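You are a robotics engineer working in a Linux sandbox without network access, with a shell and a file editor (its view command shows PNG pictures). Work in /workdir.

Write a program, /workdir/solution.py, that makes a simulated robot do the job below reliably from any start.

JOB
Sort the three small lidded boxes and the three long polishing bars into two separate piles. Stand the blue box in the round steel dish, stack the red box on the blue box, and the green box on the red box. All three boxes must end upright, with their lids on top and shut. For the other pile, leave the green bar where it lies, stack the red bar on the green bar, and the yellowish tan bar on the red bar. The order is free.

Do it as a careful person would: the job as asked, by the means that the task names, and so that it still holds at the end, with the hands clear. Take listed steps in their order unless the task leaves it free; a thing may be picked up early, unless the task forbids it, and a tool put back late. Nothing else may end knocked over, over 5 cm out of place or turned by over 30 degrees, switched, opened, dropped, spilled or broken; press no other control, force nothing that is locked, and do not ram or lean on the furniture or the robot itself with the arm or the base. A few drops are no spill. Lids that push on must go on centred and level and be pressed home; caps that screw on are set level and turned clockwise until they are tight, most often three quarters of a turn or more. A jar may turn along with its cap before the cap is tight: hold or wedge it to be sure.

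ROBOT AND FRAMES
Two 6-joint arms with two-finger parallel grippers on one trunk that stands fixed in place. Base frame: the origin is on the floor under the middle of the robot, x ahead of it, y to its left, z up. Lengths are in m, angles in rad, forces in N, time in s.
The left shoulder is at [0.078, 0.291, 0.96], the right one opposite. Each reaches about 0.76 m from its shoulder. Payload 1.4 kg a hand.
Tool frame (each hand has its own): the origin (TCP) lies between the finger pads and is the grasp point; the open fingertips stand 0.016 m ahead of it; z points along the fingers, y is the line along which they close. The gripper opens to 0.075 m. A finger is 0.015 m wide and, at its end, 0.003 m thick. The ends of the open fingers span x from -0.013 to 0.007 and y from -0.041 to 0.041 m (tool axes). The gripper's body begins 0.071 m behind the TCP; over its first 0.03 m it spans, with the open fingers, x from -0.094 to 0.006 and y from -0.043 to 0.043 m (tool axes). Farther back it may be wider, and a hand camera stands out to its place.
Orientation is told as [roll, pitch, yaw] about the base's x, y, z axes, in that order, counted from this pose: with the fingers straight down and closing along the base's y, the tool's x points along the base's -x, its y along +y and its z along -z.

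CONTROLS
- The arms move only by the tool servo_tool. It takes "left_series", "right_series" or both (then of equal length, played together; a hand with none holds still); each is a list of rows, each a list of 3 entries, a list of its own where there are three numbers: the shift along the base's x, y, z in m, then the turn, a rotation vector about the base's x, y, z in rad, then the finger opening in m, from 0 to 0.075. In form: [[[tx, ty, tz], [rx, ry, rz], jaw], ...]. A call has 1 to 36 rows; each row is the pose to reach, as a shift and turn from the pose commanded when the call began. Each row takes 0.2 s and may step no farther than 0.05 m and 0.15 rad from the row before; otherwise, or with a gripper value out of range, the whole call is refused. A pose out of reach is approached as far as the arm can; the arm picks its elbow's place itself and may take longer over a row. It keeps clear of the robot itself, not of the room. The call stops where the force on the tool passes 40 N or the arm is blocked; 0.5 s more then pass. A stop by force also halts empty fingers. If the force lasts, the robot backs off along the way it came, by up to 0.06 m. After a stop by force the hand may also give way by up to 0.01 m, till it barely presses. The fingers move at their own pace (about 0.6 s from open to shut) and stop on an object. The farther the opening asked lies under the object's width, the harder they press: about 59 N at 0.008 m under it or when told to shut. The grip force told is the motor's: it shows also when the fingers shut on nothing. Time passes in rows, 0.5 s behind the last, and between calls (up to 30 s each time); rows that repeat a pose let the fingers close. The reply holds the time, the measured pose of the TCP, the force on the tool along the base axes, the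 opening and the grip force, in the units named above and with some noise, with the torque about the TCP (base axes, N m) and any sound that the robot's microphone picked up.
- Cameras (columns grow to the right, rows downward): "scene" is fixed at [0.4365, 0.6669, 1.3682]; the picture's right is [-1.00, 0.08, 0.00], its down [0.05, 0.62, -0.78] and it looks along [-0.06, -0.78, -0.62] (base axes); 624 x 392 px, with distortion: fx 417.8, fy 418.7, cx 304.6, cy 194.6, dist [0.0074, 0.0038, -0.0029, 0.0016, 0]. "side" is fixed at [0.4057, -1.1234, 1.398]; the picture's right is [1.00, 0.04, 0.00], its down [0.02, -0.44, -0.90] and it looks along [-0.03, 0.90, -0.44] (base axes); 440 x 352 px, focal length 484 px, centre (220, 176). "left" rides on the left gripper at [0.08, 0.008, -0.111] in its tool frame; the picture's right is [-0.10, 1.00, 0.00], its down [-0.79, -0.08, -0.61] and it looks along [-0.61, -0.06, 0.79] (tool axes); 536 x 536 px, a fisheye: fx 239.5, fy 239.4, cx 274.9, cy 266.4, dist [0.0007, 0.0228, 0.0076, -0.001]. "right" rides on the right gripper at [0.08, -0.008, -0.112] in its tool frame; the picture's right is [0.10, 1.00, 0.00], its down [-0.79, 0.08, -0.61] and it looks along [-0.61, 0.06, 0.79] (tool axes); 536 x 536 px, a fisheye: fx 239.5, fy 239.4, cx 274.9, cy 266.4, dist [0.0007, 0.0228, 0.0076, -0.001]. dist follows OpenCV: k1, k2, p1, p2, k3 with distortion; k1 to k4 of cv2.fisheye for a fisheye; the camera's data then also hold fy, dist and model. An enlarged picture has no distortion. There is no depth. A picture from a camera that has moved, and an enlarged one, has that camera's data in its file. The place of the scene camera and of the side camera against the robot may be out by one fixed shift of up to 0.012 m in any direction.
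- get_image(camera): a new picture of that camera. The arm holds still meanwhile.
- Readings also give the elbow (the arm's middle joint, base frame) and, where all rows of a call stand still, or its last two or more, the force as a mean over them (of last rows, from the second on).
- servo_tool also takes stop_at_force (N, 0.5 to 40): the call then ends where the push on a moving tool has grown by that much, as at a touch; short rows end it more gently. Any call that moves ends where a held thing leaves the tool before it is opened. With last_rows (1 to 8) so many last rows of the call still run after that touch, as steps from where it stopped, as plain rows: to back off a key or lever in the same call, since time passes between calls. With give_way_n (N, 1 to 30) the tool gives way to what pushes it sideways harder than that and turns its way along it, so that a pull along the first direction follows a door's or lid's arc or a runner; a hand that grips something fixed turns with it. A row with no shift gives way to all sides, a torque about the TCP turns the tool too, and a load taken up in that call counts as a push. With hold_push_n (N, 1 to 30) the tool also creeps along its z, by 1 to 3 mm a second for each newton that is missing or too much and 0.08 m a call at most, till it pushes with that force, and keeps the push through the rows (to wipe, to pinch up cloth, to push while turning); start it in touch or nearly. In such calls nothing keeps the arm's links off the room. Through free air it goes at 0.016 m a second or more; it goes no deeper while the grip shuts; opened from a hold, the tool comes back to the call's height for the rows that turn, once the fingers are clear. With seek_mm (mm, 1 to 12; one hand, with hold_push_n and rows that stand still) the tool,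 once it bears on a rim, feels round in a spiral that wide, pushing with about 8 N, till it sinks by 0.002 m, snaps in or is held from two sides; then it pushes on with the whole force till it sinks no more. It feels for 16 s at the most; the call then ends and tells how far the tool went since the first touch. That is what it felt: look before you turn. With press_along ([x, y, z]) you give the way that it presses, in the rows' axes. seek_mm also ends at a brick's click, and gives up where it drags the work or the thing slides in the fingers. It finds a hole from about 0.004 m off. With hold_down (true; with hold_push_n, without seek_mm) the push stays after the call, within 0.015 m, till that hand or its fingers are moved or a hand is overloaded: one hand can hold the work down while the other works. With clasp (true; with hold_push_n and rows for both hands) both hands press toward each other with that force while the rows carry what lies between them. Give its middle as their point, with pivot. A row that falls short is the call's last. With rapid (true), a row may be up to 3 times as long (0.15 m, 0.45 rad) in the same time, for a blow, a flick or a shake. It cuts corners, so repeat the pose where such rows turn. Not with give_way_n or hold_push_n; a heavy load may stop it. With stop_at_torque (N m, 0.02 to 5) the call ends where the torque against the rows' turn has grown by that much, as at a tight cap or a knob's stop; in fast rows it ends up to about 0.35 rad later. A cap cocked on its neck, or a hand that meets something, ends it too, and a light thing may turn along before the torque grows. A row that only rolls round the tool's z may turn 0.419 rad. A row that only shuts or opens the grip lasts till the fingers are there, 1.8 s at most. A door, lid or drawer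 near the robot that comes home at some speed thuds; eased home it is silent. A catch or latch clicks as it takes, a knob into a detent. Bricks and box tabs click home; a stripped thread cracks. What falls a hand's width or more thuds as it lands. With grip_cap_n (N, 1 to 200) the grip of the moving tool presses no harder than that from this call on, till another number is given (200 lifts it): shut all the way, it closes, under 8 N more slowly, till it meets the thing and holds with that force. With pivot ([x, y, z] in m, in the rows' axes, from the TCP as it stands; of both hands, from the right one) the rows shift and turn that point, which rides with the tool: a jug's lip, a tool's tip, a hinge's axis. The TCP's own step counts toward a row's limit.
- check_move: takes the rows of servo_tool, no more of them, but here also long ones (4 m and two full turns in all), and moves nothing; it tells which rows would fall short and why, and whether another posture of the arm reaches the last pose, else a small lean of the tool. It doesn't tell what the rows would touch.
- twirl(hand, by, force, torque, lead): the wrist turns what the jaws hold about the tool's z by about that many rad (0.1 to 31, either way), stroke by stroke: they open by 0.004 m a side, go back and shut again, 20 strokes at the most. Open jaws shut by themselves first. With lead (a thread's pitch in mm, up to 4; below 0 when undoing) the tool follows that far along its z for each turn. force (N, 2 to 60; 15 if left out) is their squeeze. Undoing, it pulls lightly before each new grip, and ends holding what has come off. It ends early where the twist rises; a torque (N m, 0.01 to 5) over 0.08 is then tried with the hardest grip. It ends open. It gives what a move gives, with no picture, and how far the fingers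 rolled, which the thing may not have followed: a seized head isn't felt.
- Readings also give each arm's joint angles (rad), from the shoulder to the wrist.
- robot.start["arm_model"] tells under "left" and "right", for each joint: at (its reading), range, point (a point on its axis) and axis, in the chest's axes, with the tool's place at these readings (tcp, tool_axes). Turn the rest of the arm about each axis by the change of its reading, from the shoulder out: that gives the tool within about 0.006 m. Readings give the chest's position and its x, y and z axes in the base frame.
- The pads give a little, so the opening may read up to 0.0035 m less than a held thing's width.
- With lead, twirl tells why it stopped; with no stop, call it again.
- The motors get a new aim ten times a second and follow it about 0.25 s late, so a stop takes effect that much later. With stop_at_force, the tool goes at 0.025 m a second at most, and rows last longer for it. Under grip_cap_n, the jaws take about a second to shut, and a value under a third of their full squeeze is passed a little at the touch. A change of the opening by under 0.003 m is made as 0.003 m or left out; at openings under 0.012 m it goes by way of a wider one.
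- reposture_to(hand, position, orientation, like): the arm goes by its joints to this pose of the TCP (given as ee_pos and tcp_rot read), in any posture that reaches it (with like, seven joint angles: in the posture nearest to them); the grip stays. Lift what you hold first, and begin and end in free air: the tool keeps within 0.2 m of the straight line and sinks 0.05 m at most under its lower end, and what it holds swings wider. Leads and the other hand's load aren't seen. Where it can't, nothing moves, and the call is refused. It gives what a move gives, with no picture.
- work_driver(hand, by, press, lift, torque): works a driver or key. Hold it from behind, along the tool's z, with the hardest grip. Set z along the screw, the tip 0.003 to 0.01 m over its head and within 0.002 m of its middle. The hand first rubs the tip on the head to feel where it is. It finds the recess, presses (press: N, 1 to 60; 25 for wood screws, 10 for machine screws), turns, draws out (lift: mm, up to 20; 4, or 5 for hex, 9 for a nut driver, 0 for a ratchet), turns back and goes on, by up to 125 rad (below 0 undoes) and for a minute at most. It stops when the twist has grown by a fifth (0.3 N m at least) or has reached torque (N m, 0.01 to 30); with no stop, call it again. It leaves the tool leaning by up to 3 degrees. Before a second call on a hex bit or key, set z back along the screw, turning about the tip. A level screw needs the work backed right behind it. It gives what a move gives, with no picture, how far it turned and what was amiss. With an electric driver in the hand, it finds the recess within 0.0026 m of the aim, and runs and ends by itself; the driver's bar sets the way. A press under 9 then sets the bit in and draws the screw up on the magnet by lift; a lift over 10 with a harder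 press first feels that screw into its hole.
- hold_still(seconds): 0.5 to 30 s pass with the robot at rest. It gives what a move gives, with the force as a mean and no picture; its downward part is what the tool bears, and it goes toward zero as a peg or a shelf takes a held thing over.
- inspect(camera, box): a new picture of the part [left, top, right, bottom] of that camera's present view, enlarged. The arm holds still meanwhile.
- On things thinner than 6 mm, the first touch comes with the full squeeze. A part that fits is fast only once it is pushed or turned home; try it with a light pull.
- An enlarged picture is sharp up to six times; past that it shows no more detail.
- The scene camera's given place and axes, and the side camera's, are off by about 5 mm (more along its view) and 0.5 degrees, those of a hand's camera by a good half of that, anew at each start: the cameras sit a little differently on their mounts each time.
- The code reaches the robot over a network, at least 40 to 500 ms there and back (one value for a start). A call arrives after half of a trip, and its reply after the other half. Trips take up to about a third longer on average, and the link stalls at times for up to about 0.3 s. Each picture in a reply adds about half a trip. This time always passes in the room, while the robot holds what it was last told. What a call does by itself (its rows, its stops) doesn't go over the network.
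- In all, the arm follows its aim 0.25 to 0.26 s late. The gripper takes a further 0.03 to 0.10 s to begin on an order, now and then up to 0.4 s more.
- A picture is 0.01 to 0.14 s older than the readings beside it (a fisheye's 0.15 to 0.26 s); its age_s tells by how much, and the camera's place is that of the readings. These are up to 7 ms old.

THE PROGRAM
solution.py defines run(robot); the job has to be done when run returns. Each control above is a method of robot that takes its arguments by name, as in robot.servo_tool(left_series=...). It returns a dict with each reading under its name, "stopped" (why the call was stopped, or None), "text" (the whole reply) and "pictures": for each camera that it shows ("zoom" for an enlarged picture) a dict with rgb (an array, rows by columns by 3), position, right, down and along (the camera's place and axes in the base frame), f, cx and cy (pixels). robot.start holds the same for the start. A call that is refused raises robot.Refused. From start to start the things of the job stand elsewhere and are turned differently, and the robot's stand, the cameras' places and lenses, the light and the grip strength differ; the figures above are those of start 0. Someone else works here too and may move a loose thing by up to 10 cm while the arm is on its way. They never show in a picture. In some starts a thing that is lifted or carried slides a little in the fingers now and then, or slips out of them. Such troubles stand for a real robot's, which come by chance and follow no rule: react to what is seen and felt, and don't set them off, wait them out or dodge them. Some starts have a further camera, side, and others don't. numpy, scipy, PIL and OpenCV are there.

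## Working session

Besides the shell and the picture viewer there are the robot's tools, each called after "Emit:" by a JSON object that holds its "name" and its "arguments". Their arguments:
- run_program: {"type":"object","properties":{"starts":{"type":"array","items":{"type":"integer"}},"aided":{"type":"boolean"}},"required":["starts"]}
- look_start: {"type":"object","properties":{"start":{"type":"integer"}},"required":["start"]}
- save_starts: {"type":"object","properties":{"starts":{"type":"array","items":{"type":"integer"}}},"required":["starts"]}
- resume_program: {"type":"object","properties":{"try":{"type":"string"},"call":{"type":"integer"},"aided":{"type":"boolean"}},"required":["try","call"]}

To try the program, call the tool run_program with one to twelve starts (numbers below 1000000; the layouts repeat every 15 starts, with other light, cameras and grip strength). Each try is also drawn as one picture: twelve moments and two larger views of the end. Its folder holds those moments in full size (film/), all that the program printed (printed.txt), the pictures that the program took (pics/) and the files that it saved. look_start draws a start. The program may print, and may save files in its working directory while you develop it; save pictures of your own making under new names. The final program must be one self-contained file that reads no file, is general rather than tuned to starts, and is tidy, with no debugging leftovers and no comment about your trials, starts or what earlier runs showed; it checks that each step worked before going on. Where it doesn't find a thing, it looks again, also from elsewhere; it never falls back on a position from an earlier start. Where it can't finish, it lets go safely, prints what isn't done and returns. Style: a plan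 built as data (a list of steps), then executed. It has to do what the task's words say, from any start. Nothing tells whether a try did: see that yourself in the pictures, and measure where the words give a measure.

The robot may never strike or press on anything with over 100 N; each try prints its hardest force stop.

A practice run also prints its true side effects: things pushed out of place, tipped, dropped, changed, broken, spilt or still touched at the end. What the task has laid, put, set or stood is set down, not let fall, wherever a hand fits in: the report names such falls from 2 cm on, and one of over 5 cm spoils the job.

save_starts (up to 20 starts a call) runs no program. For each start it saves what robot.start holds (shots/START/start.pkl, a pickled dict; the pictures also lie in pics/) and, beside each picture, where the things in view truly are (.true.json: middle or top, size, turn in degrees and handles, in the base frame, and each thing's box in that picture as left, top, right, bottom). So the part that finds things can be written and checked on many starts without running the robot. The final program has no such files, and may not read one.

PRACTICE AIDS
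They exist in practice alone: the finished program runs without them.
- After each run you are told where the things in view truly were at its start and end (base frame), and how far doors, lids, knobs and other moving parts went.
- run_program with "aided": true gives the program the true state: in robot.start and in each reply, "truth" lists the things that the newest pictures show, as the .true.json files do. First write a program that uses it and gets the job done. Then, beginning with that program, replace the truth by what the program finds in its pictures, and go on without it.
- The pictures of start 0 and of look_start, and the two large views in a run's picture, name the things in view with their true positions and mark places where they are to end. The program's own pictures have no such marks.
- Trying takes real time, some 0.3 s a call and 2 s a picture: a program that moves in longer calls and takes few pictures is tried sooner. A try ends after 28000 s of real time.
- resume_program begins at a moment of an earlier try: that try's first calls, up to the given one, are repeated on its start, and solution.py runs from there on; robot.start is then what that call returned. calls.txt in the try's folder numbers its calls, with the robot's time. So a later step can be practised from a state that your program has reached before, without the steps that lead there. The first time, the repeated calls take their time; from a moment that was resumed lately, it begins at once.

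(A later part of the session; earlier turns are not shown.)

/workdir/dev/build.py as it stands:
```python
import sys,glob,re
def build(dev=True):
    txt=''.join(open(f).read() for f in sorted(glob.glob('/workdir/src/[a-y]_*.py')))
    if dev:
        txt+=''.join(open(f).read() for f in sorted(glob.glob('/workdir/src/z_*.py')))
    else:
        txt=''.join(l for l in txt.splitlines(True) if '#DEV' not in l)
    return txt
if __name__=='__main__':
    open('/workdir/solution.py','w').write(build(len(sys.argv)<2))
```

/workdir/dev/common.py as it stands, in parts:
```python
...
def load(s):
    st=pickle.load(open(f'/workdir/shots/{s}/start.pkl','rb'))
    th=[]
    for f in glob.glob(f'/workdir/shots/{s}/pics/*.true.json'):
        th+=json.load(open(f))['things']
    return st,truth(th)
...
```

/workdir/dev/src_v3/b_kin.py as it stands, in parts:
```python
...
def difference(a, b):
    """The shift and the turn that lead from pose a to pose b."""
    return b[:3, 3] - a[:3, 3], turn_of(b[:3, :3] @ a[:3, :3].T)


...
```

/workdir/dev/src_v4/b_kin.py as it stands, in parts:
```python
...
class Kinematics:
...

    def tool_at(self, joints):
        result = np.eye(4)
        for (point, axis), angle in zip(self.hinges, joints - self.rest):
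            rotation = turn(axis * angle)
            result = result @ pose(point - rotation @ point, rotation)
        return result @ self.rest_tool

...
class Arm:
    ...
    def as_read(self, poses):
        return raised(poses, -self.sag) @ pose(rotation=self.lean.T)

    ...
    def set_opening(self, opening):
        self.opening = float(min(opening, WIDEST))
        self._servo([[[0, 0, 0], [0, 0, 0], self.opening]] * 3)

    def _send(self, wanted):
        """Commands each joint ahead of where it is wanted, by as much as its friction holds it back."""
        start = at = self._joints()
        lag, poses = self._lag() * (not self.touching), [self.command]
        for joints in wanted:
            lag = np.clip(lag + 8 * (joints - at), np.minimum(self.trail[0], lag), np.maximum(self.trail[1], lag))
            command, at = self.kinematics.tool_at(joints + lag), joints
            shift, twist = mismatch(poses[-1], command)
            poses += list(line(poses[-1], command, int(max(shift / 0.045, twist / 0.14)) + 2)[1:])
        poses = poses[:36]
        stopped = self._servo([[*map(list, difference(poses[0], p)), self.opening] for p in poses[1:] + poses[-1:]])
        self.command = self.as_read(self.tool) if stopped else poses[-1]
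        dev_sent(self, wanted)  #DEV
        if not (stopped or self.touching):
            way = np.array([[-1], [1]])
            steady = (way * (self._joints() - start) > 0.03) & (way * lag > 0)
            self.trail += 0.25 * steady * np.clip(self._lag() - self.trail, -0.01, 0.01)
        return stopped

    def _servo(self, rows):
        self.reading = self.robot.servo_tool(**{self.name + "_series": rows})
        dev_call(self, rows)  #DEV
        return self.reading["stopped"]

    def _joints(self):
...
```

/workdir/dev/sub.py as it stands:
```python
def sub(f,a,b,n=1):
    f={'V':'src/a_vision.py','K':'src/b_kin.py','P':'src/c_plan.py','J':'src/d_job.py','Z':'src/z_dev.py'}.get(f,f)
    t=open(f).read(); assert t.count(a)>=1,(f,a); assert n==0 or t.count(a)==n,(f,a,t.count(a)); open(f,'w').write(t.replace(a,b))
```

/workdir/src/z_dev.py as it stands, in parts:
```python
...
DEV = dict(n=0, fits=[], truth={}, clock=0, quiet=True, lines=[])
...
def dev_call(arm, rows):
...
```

```bash
cd /workdir && python - <<'E'
exec(open('dev/sub.py').read())
sub('K','''    def tool_at(self, joints):
        result = np.eye(4)
        for (point, axis), angle in zip(self.hinges, joints - self.rest):''','''    def tool_at(self, joints):
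        """The tool's pose at these angles of the joints, or at the nearest that their ranges allow."""
        result = np.eye(4)
        for (point, axis), angle in zip(self.hinges, np.clip(joints, *(self.limits + [0.01, -0.01]).T) - self.rest):''')
sub('K','''        self._servo([[[0, 0, 0], [0, 0, 0], self.opening]] * 3)''','''        self._servo([self.command] * 3)''')
sub('K','''        poses = poses[:36]
        stopped = self._servo([[*map(list, difference(poses[0], p)), self.opening] for p in poses[1:] + poses[-1:]])
        self.command = self.as_read(self.tool) if stopped else poses[-1]
''','''        poses = poses[1:36]
        stopped = self._servo(poses + poses[-1:])
''')
sub('K','''    def _servo(self, rows):
        self.reading = self.robot.servo_tool(**{self.name + "_series": rows})
        dev_call(self, rows)  #DEV
        return self.reading["stopped"]
''','''    def _servo(self, poses):
        """Plays poses as rows. The next rows count from the last of these, or from where the arm was held up."""
        rows = [[*np.round(difference(self.command, p), 7).tolist(), self.opening] for p in poses]
        self.reading = self.robot.servo_tool(**{self.name + "_series": rows})
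        dev_call(self, rows)  #DEV
        stopped = self.reading["stopped"] or ("out of reach" if "out of reach" in self.reading["text"] else None)
        self.command = self.as_read(self.tool) if stopped else poses[-1]
        return stopped
''')
E
grep -n "reach" runs/024_start112/calls.txt | head -3; python - <<'E'
import pickle
print(pickle.load(open('/workdir/shots/9/start.pkl','rb'))['text'][-900:])
E
cp dev/z_inject2.py src/z_inject.py; python dev/build.py; rm src/z_inject.py; awk 'length>120' src/b_kin.py | grep -v DEV
```

```text
clock: 0.0
left_ee_pos: [0.2687, 0.0438, 0.9741]
left_tcp_rot: [-0.007, 0.002, -0.005]
left_contact_force: [-0.2, 0.1, -0.3]
left_moment: [-0.02, 0.04, -0.01]
left_gripper_width: 0.075
left_gripper_force: 0.0
left_joint angles: [0.791, 0.335, 0.0, 1.456, 1.346, 1.564, 0.785]
left_elbow: [0.135, 0.224, 1.2091]
right_ee_pos: [0.3361, -0.2765, 0.9408]
right_tcp_rot: [0.007, -0.006, -0.002]
right_contact_force: [0.0, 0.4, -0.3]
right_moment: [0.02, -0.02, -0.01]
right_gripper_width: 0.075
right_gripper_force: 0.1
right_joint angles: [0.07, 0.19, 0.0, 1.772, 1.173, 1.564, 0.072]
right_elbow: [0.1299, -0.295, 1.219]
chest position: [0.0001, -0.0002, 0.96]
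chest axes: [[1.0, 0.0, 0.0], [0.0, 1.0, 0.0], [0.0, 0.0, 1.0]]
```

Emit:
{"name": "run_program", "arguments": {"starts": [9,50,14], "aided": true}}

```text
start 9: the program ran to its end; ended at 419 s after 249 calls; force stops 0; side effects: none; picture: runs/027_start9/film.png
truly, at the start (base frame, m): ring box middle [0.297, -0.115, 0.77], turned -86.0 degrees; steel parts dish middle [0.48, -0.01, 0.781], turned 90.0 degrees; ring box middle [0.353, 0.029, 0.77], turned 90.0 degrees; blue ring box lid middle [0.297, -0.115, 0.791], turned to -0.0 degrees (shut 0.0, open 95.0); ring box middle [0.411, 0.218, 0.77], turned -140.0 degrees; red ring box lid middle [0.353, 0.029, 0.791], turned to -0.0 degrees (shut 0.0, open 95.0); red rouge bar middle [0.296, -0.225, 0.772], turned 150.0 degrees; green compound bar middle [0.48, -0.216, 0.772], turned -110.0 degrees; new tan compound bar middle [0.307, -0.383, 0.772], turned 55.0 degrees; green ring box lid middle [0.411, 0.218, 0.791], turned to -0.0 degrees (shut 0.0, open 95.0); motor cord middle [0.591, -0.512, 0.782]; mid-size patterned cast silver ring middle [0.57, 0.228, 0.77], turned 174.0 degrees; small cast silver signet ring middle [0.566, 0.266, 0.768], turned -119.0 degrees; small narrow plain cast silver ring middle [0.604, 0.218, 0.768], turned -27.0 degrees; casting dish middle [0.585, 0.25, 0.769], turned 94.0 degrees; plastic bag middle [0.662, -0.522, 0.766]
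truly, at the end (base frame, m): ring box middle [0.479, -0.01, 0.784], turned -179.0 degrees; steel parts dish middle [0.48, -0.01, 0.781], turned 90.0 degrees; ring box middle [0.481, -0.009, 0.821], turned 89.0 degrees; blue ring box lid middle [0.479, -0.009, 0.805], turned to -0.0 degrees (shut 0.0, open 95.0); ring box middle [0.48, -0.009, 0.858], turned -90.0 degrees; red ring box lid middle [0.481, -0.009, 0.842], turned to -0.0 degrees (shut 0.0, open 95.0); red rouge bar middle [0.48, -0.218, 0.796], turned 69.0 degrees; green compound bar middle [0.48, -0.216, 0.772], turned -110.0 degrees; new tan compound bar middle [0.481, -0.218, 0.82], turned 69.0 degrees
truly, parts that move: blue ring box lid turns from 0 (shut) to 95 (open) degrees: -0 at the start, -0 to 3 on the way, -0 at the end; red ring box lid turns from 0 (shut) to 95 (open) degrees: -0 at the start, -0 to 0.8 on the way, -0 at the end; green ring box lid turns from 0 (shut) to 95 (open) degrees: -0 at the start, -0 to -0 on the way, -0 at the end; sanding spindle turns from 0 (shut) to 360 (open) degrees: 0 at the start, 0 to 0 on the way, 0 at the end
Stacking the blue box: lost sight of the blue box.
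test: let fall ('blue box', 'lookout')
Stacking the blue box: the blue box is not between the fingers.
clock 418.3 pictures 92 real 325

start 50: the program ran to its end; ended at 344 s after 229 calls; force stops 0; side effects: none; picture: runs/027_start50/film.png
truly, at the start (base frame, m): ring box middle [0.379, 0.008, 0.77], turned -111.0 degrees; steel parts dish middle [0.559, 0.042, 0.781], turned -90.0 degrees; ring box middle [0.416, 0.13, 0.77], turned -48.0 degrees; blue ring box lid middle [0.379, 0.008, 0.791], turned to -0.0 degrees (shut 0.0, open 95.0); ring box middle [0.558, 0.195, 0.77], turned 19.0 degrees; red ring box lid middle [0.416, 0.13, 0.791], turned to -0.0 degrees (shut 0.0, open 95.0); red rouge bar middle [0.421, -0.121, 0.772], turned -51.0 degrees; green compound bar middle [0.55, -0.194, 0.772], turned 102.0 degrees; new tan compound bar middle [0.422, -0.297, 0.772], turned 31.0 degrees; green ring box lid middle [0.558, 0.195, 0.791], turned to -0.0 degrees (shut 0.0, open 95.0); mid-size patterned cast silver ring middle [0.67, 0.278, 0.77], turned 174.0 degrees; small cast silver signet ring middle [0.666, 0.316, 0.768], turned -119.0 degrees; casting dish middle [0.685, 0.3, 0.769], turned 94.0 degrees; small narrow plain cast silver ring middle [0.704, 0.268, 0.768], turned -27.0 degrees; mid-size cast silver signet ring middle [0.703, 0.301, 0.769], turned 40.0 degrees; large wide plain cast silver ring middle [0.698, 0.333, 0.769], turned 107.0 degrees
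truly, at the end (base frame, m): ring box middle [0.557, 0.04, 0.784], turned -91.0 degrees; steel parts dish middle [0.559, 0.042, 0.781], turned -90.0 degrees; ring box middle [0.564, 0.04, 0.821], turned -92.0 degrees; blue ring box lid middle [0.557, 0.04, 0.805], turned to -0.0 degrees (shut 0.0, open 95.0); ring box middle [0.567, 0.039, 0.858], turned 88.0 degrees; red ring box lid middle [0.564, 0.04, 0.842], turned to -0.0 degrees (shut 0.0, open 95.0); red rouge bar middle [0.549, -0.194, 0.796], turned -79.0 degrees; green compound bar middle [0.55, -0.194, 0.772], turned 102.0 degrees; new tan compound bar middle [0.544, -0.196, 0.82], turned 100.0 degrees
truly, parts that move: blue ring box lid turns from 0 (shut) to 95 (open) degrees: -0 at the start, -0 to 0.1 on the way, -0 at the end; red ring box lid turns from 0 (shut) to 95 (open) degrees: -0 at the start, -0 to -0 on the way, -0 at the end; green ring box lid turns from 0 (shut) to 95 (open) degrees: -0 at the start, -0 to -0 on the way, -0 at the end; sanding spindle turns from 0 (shut) to 360 (open) degrees: 0 at the start, 0 to 0 on the way, 0 at the end
test: let fall ('blue box', 'hover')
Stacking the blue box: the blue box is not between the fingers.
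clock 343.3 pictures 81 real 279

start 14: the program ran to its end; ended at 430 s after 224 calls; force stops 0; side effects: none; picture: runs/027_start14/film.png
truly, at the start (base frame, m): ring box middle [0.334, 0.045, 0.77], turned 62.0 degrees; steel parts dish middle [0.531, 0.105, 0.781], turned -93.0 degrees; ring box middle [0.498, 0.242, 0.77], turned 10.0 degrees; blue ring box lid middle [0.334, 0.045, 0.791], turned to -0.0 degrees (shut 0.0, open 95.0); ring box middle [0.528, 0.353, 0.77], turned 63.0 degrees; red ring box lid middle [0.498, 0.242, 0.791], turned to -0.0 degrees (shut 0.0, open 95.0); red rouge bar middle [0.392, -0.071, 0.772], turned -115.0 degrees; green compound bar middle [0.534, -0.124, 0.772], turned -104.0 degrees; new tan compound bar middle [0.399, -0.204, 0.772], turned -52.0 degrees; green ring box lid middle [0.528, 0.353, 0.791], turned to -0.0 degrees (shut 0.0, open 95.0); mid-size patterned cast silver ring middle [0.62, 0.328, 0.77], turned 174.0 degrees; small cast silver signet ring middle [0.616, 0.366, 0.768], turned -119.0 degrees; casting dish middle [0.635, 0.35, 0.769], turned 94.0 degrees; small narrow plain cast silver ring middle [0.654, 0.318, 0.768], turned -27.0 degrees; mid-size cast silver signet ring middle [0.653, 0.351, 0.769], turned 40.0 degrees; large wide plain cast silver ring middle [0.648, 0.383, 0.769], turned 107.0 degrees
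truly, at the end (base frame, m): ring box middle [0.53, 0.106, 0.784], turned 62.0 degrees; steel parts dish middle [0.531, 0.105, 0.781], turned -93.0 degrees; ring box middle [0.533, 0.106, 0.821], turned 62.0 degrees; blue ring box lid middle [0.53, 0.106, 0.805], turned to -0.0 degrees (shut 0.0, open 95.0); ring box middle [0.532, 0.104, 0.858], turned 61.0 degrees; red ring box lid middle [0.533, 0.106, 0.842], turned to -0.0 degrees (shut 0.0, open 95.0); red rouge bar middle [0.532, -0.123, 0.796], turned -104.0 degrees; green compound bar middle [0.534, -0.124, 0.772], turned -104.0 degrees; new tan compound bar middle [0.53, -0.124, 0.82], turned -104.0 degrees
truly, parts that move: blue ring box lid turns from 0 (shut) to 95 (open) degrees: -0 at the start, -0 to -0 on the way, -0 at the end; red ring box lid turns from 0 (shut) to 95 (open) degrees: -0 at the start, -0 to 0.3 on the way, -0 at the end; green ring box lid turns from 0 (shut) to 95 (open) degrees: -0 at the start, -0 to 0.2 on the way, -0 at the end; outlet switch turns from -12 (shut) to 12 (open) degrees: 12 at the start, 12 to 12 on the way, 12 at the end; sanding spindle turns from 0 (shut) to 360 (open) degrees: 0 at the start, 0 to 0 on the way, 0 at the end
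test: let fall ('green box', 'travel')
Stacking the green box: the green box is not between the fingers.
clock 428.2 pictures 77 real 330
```

```bash
cd /workdir && python dev/build.py && grep -c INJECT solution.py; grep "  ! \|TROUBLE\|INJECT" runs/027_*/log.txt | cut -c1-220; python - <<'E'
import pickle,glob,numpy as np
np.set_printoptions(suppress=True,linewidth=200)
for r in sorted(glob.glob('/workdir/runs/027_*')):
    C=[c for c in pickle.load(open(r+'/calls.pkl','rb')) if 'lag' in c]
    M=np.array([np.linalg.norm(c['miss']) for c in C])*1000
    print(r[-8:],'miss med %.1f 95%% %.1f max %.1f'%(np.median(M),np.percentile(M,95),M.max()),'wanted wrist max',max(c['wanted'][3] for c in C).round(3))
E
```

```text
0
runs/027_start14/log.txt:[330 #60] INJECT ('green box', 'travel') [0.551 0.286 0.898]
runs/027_start14/log.txt:[333 #60]   ! None ['heard: thud']
runs/027_start14/log.txt:[334 #60] TROUBLE the green box is not between the fingers
runs/027_start50/log.txt:[179 #42] INJECT ('blue box', 'hover') [0.56  0.044 0.835]
runs/027_start50/log.txt:[182 #42] TROUBLE the blue box is not between the fingers
runs/027_start9/log.txt:[159 #36] TROUBLE lost sight of the blue box
runs/027_start9/log.txt:[205 #49] INJECT ('blue box', 'lookout') [ 0.48  -0.002  0.862]
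runs/027_start9/log.txt:[209 #49] TROUBLE the blue box is not between the fingers
_start14 miss med 1.8 95% 4.5 max 8.1 wanted wrist max 1.313
_start50 miss med 2.0 95% 6.5 max 9.2 wanted wrist max 1.311
7_start9 miss med 1.8 95% 4.3 max 8.4 wanted wrist max 1.335
```

```bash
cd /workdir && ls src dev && python dev/build.py final && wc -l solution.py && python -m py_compile solution.py && grep -n -i "dev\b\|truth\|inject\|pickle\|open(" solution.py; awk 'length>120' solution.py | wc -l; diff solution.py dev/final_022.py
```

```text
dev:
build.py
colstat.py
common.py
evalsearch.py
final_022.py
fits.py
fric.py
fric2.py
kin.py
lg.sh
maps.py
mont.py
pic.py
sol_013.py
src_v1
src_v2
src_v3
src_v4
sub.py
summ.py
t1.py
t85.py
t_53.py
t_blue.py
t_blue2.py
t_blue3.py
t_calls.py
t_clasp.py
t_ends.py
t_fill.py
t_k.py
t_kin.py
t_lean.py
t_map.py
t_marg.py
t_moved.py
t_place.py
t_plan.py
t_plate.py
t_q.py
t_random.py
t_robust.py
t_robust2.py
t_same.py
t_search.py
t_shape.py
t_slides.py
t_survey.py
t_tau.py
t_tips.py
t_wrong.py
tips.py
z_inject.py
z_inject2.py

src:
a_vision.py
b_kin.py
c_plan.py
d_job.py
z_dev.py
1396 solution.py
0
409d408
<         """The tool's pose at these angles of the joints, or at the nearest that their ranges allow."""
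411c410
<         for (point, axis), angle in zip(self.hinges, np.clip(joints, *(self.limits + [0.01, -0.01]).T) - self.rest):
---
>         for (point, axis), angle in zip(self.hinges, joints - self.rest):
528c527
<         self._servo([self.command] * 3)
---
>         self._servo([[[0, 0, 0], [0, 0, 0], self.opening]] * 3)
539,540c538,540
<         poses = poses[1:36]
<         stopped = self._servo(poses + poses[-1:])
---
>         poses = poses[:36]
>         stopped = self._servo([[*map(list, difference(poses[0], p)), self.opening] for p in poses[1:] + poses[-1:]])
>         self.command = self.as_read(self.tool) if stopped else poses[-1]
547,549c547
<     def _servo(self, poses):
<         """Plays poses as rows. The next rows count from the last of these, or from where the arm was held up."""
<         rows = [[*np.round(difference(self.command, p), 7).tolist(), self.opening] for p in poses]
---
>     def _servo(self, rows):
551,553c549
<         stopped = self.reading["stopped"] or ("out of reach" if "out of reach" in self.reading["text"] else None)
<         self.command = self.as_read(self.tool) if stopped else poses[-1]
<         return stopped
---
>         return self.reading["stopped"]
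```

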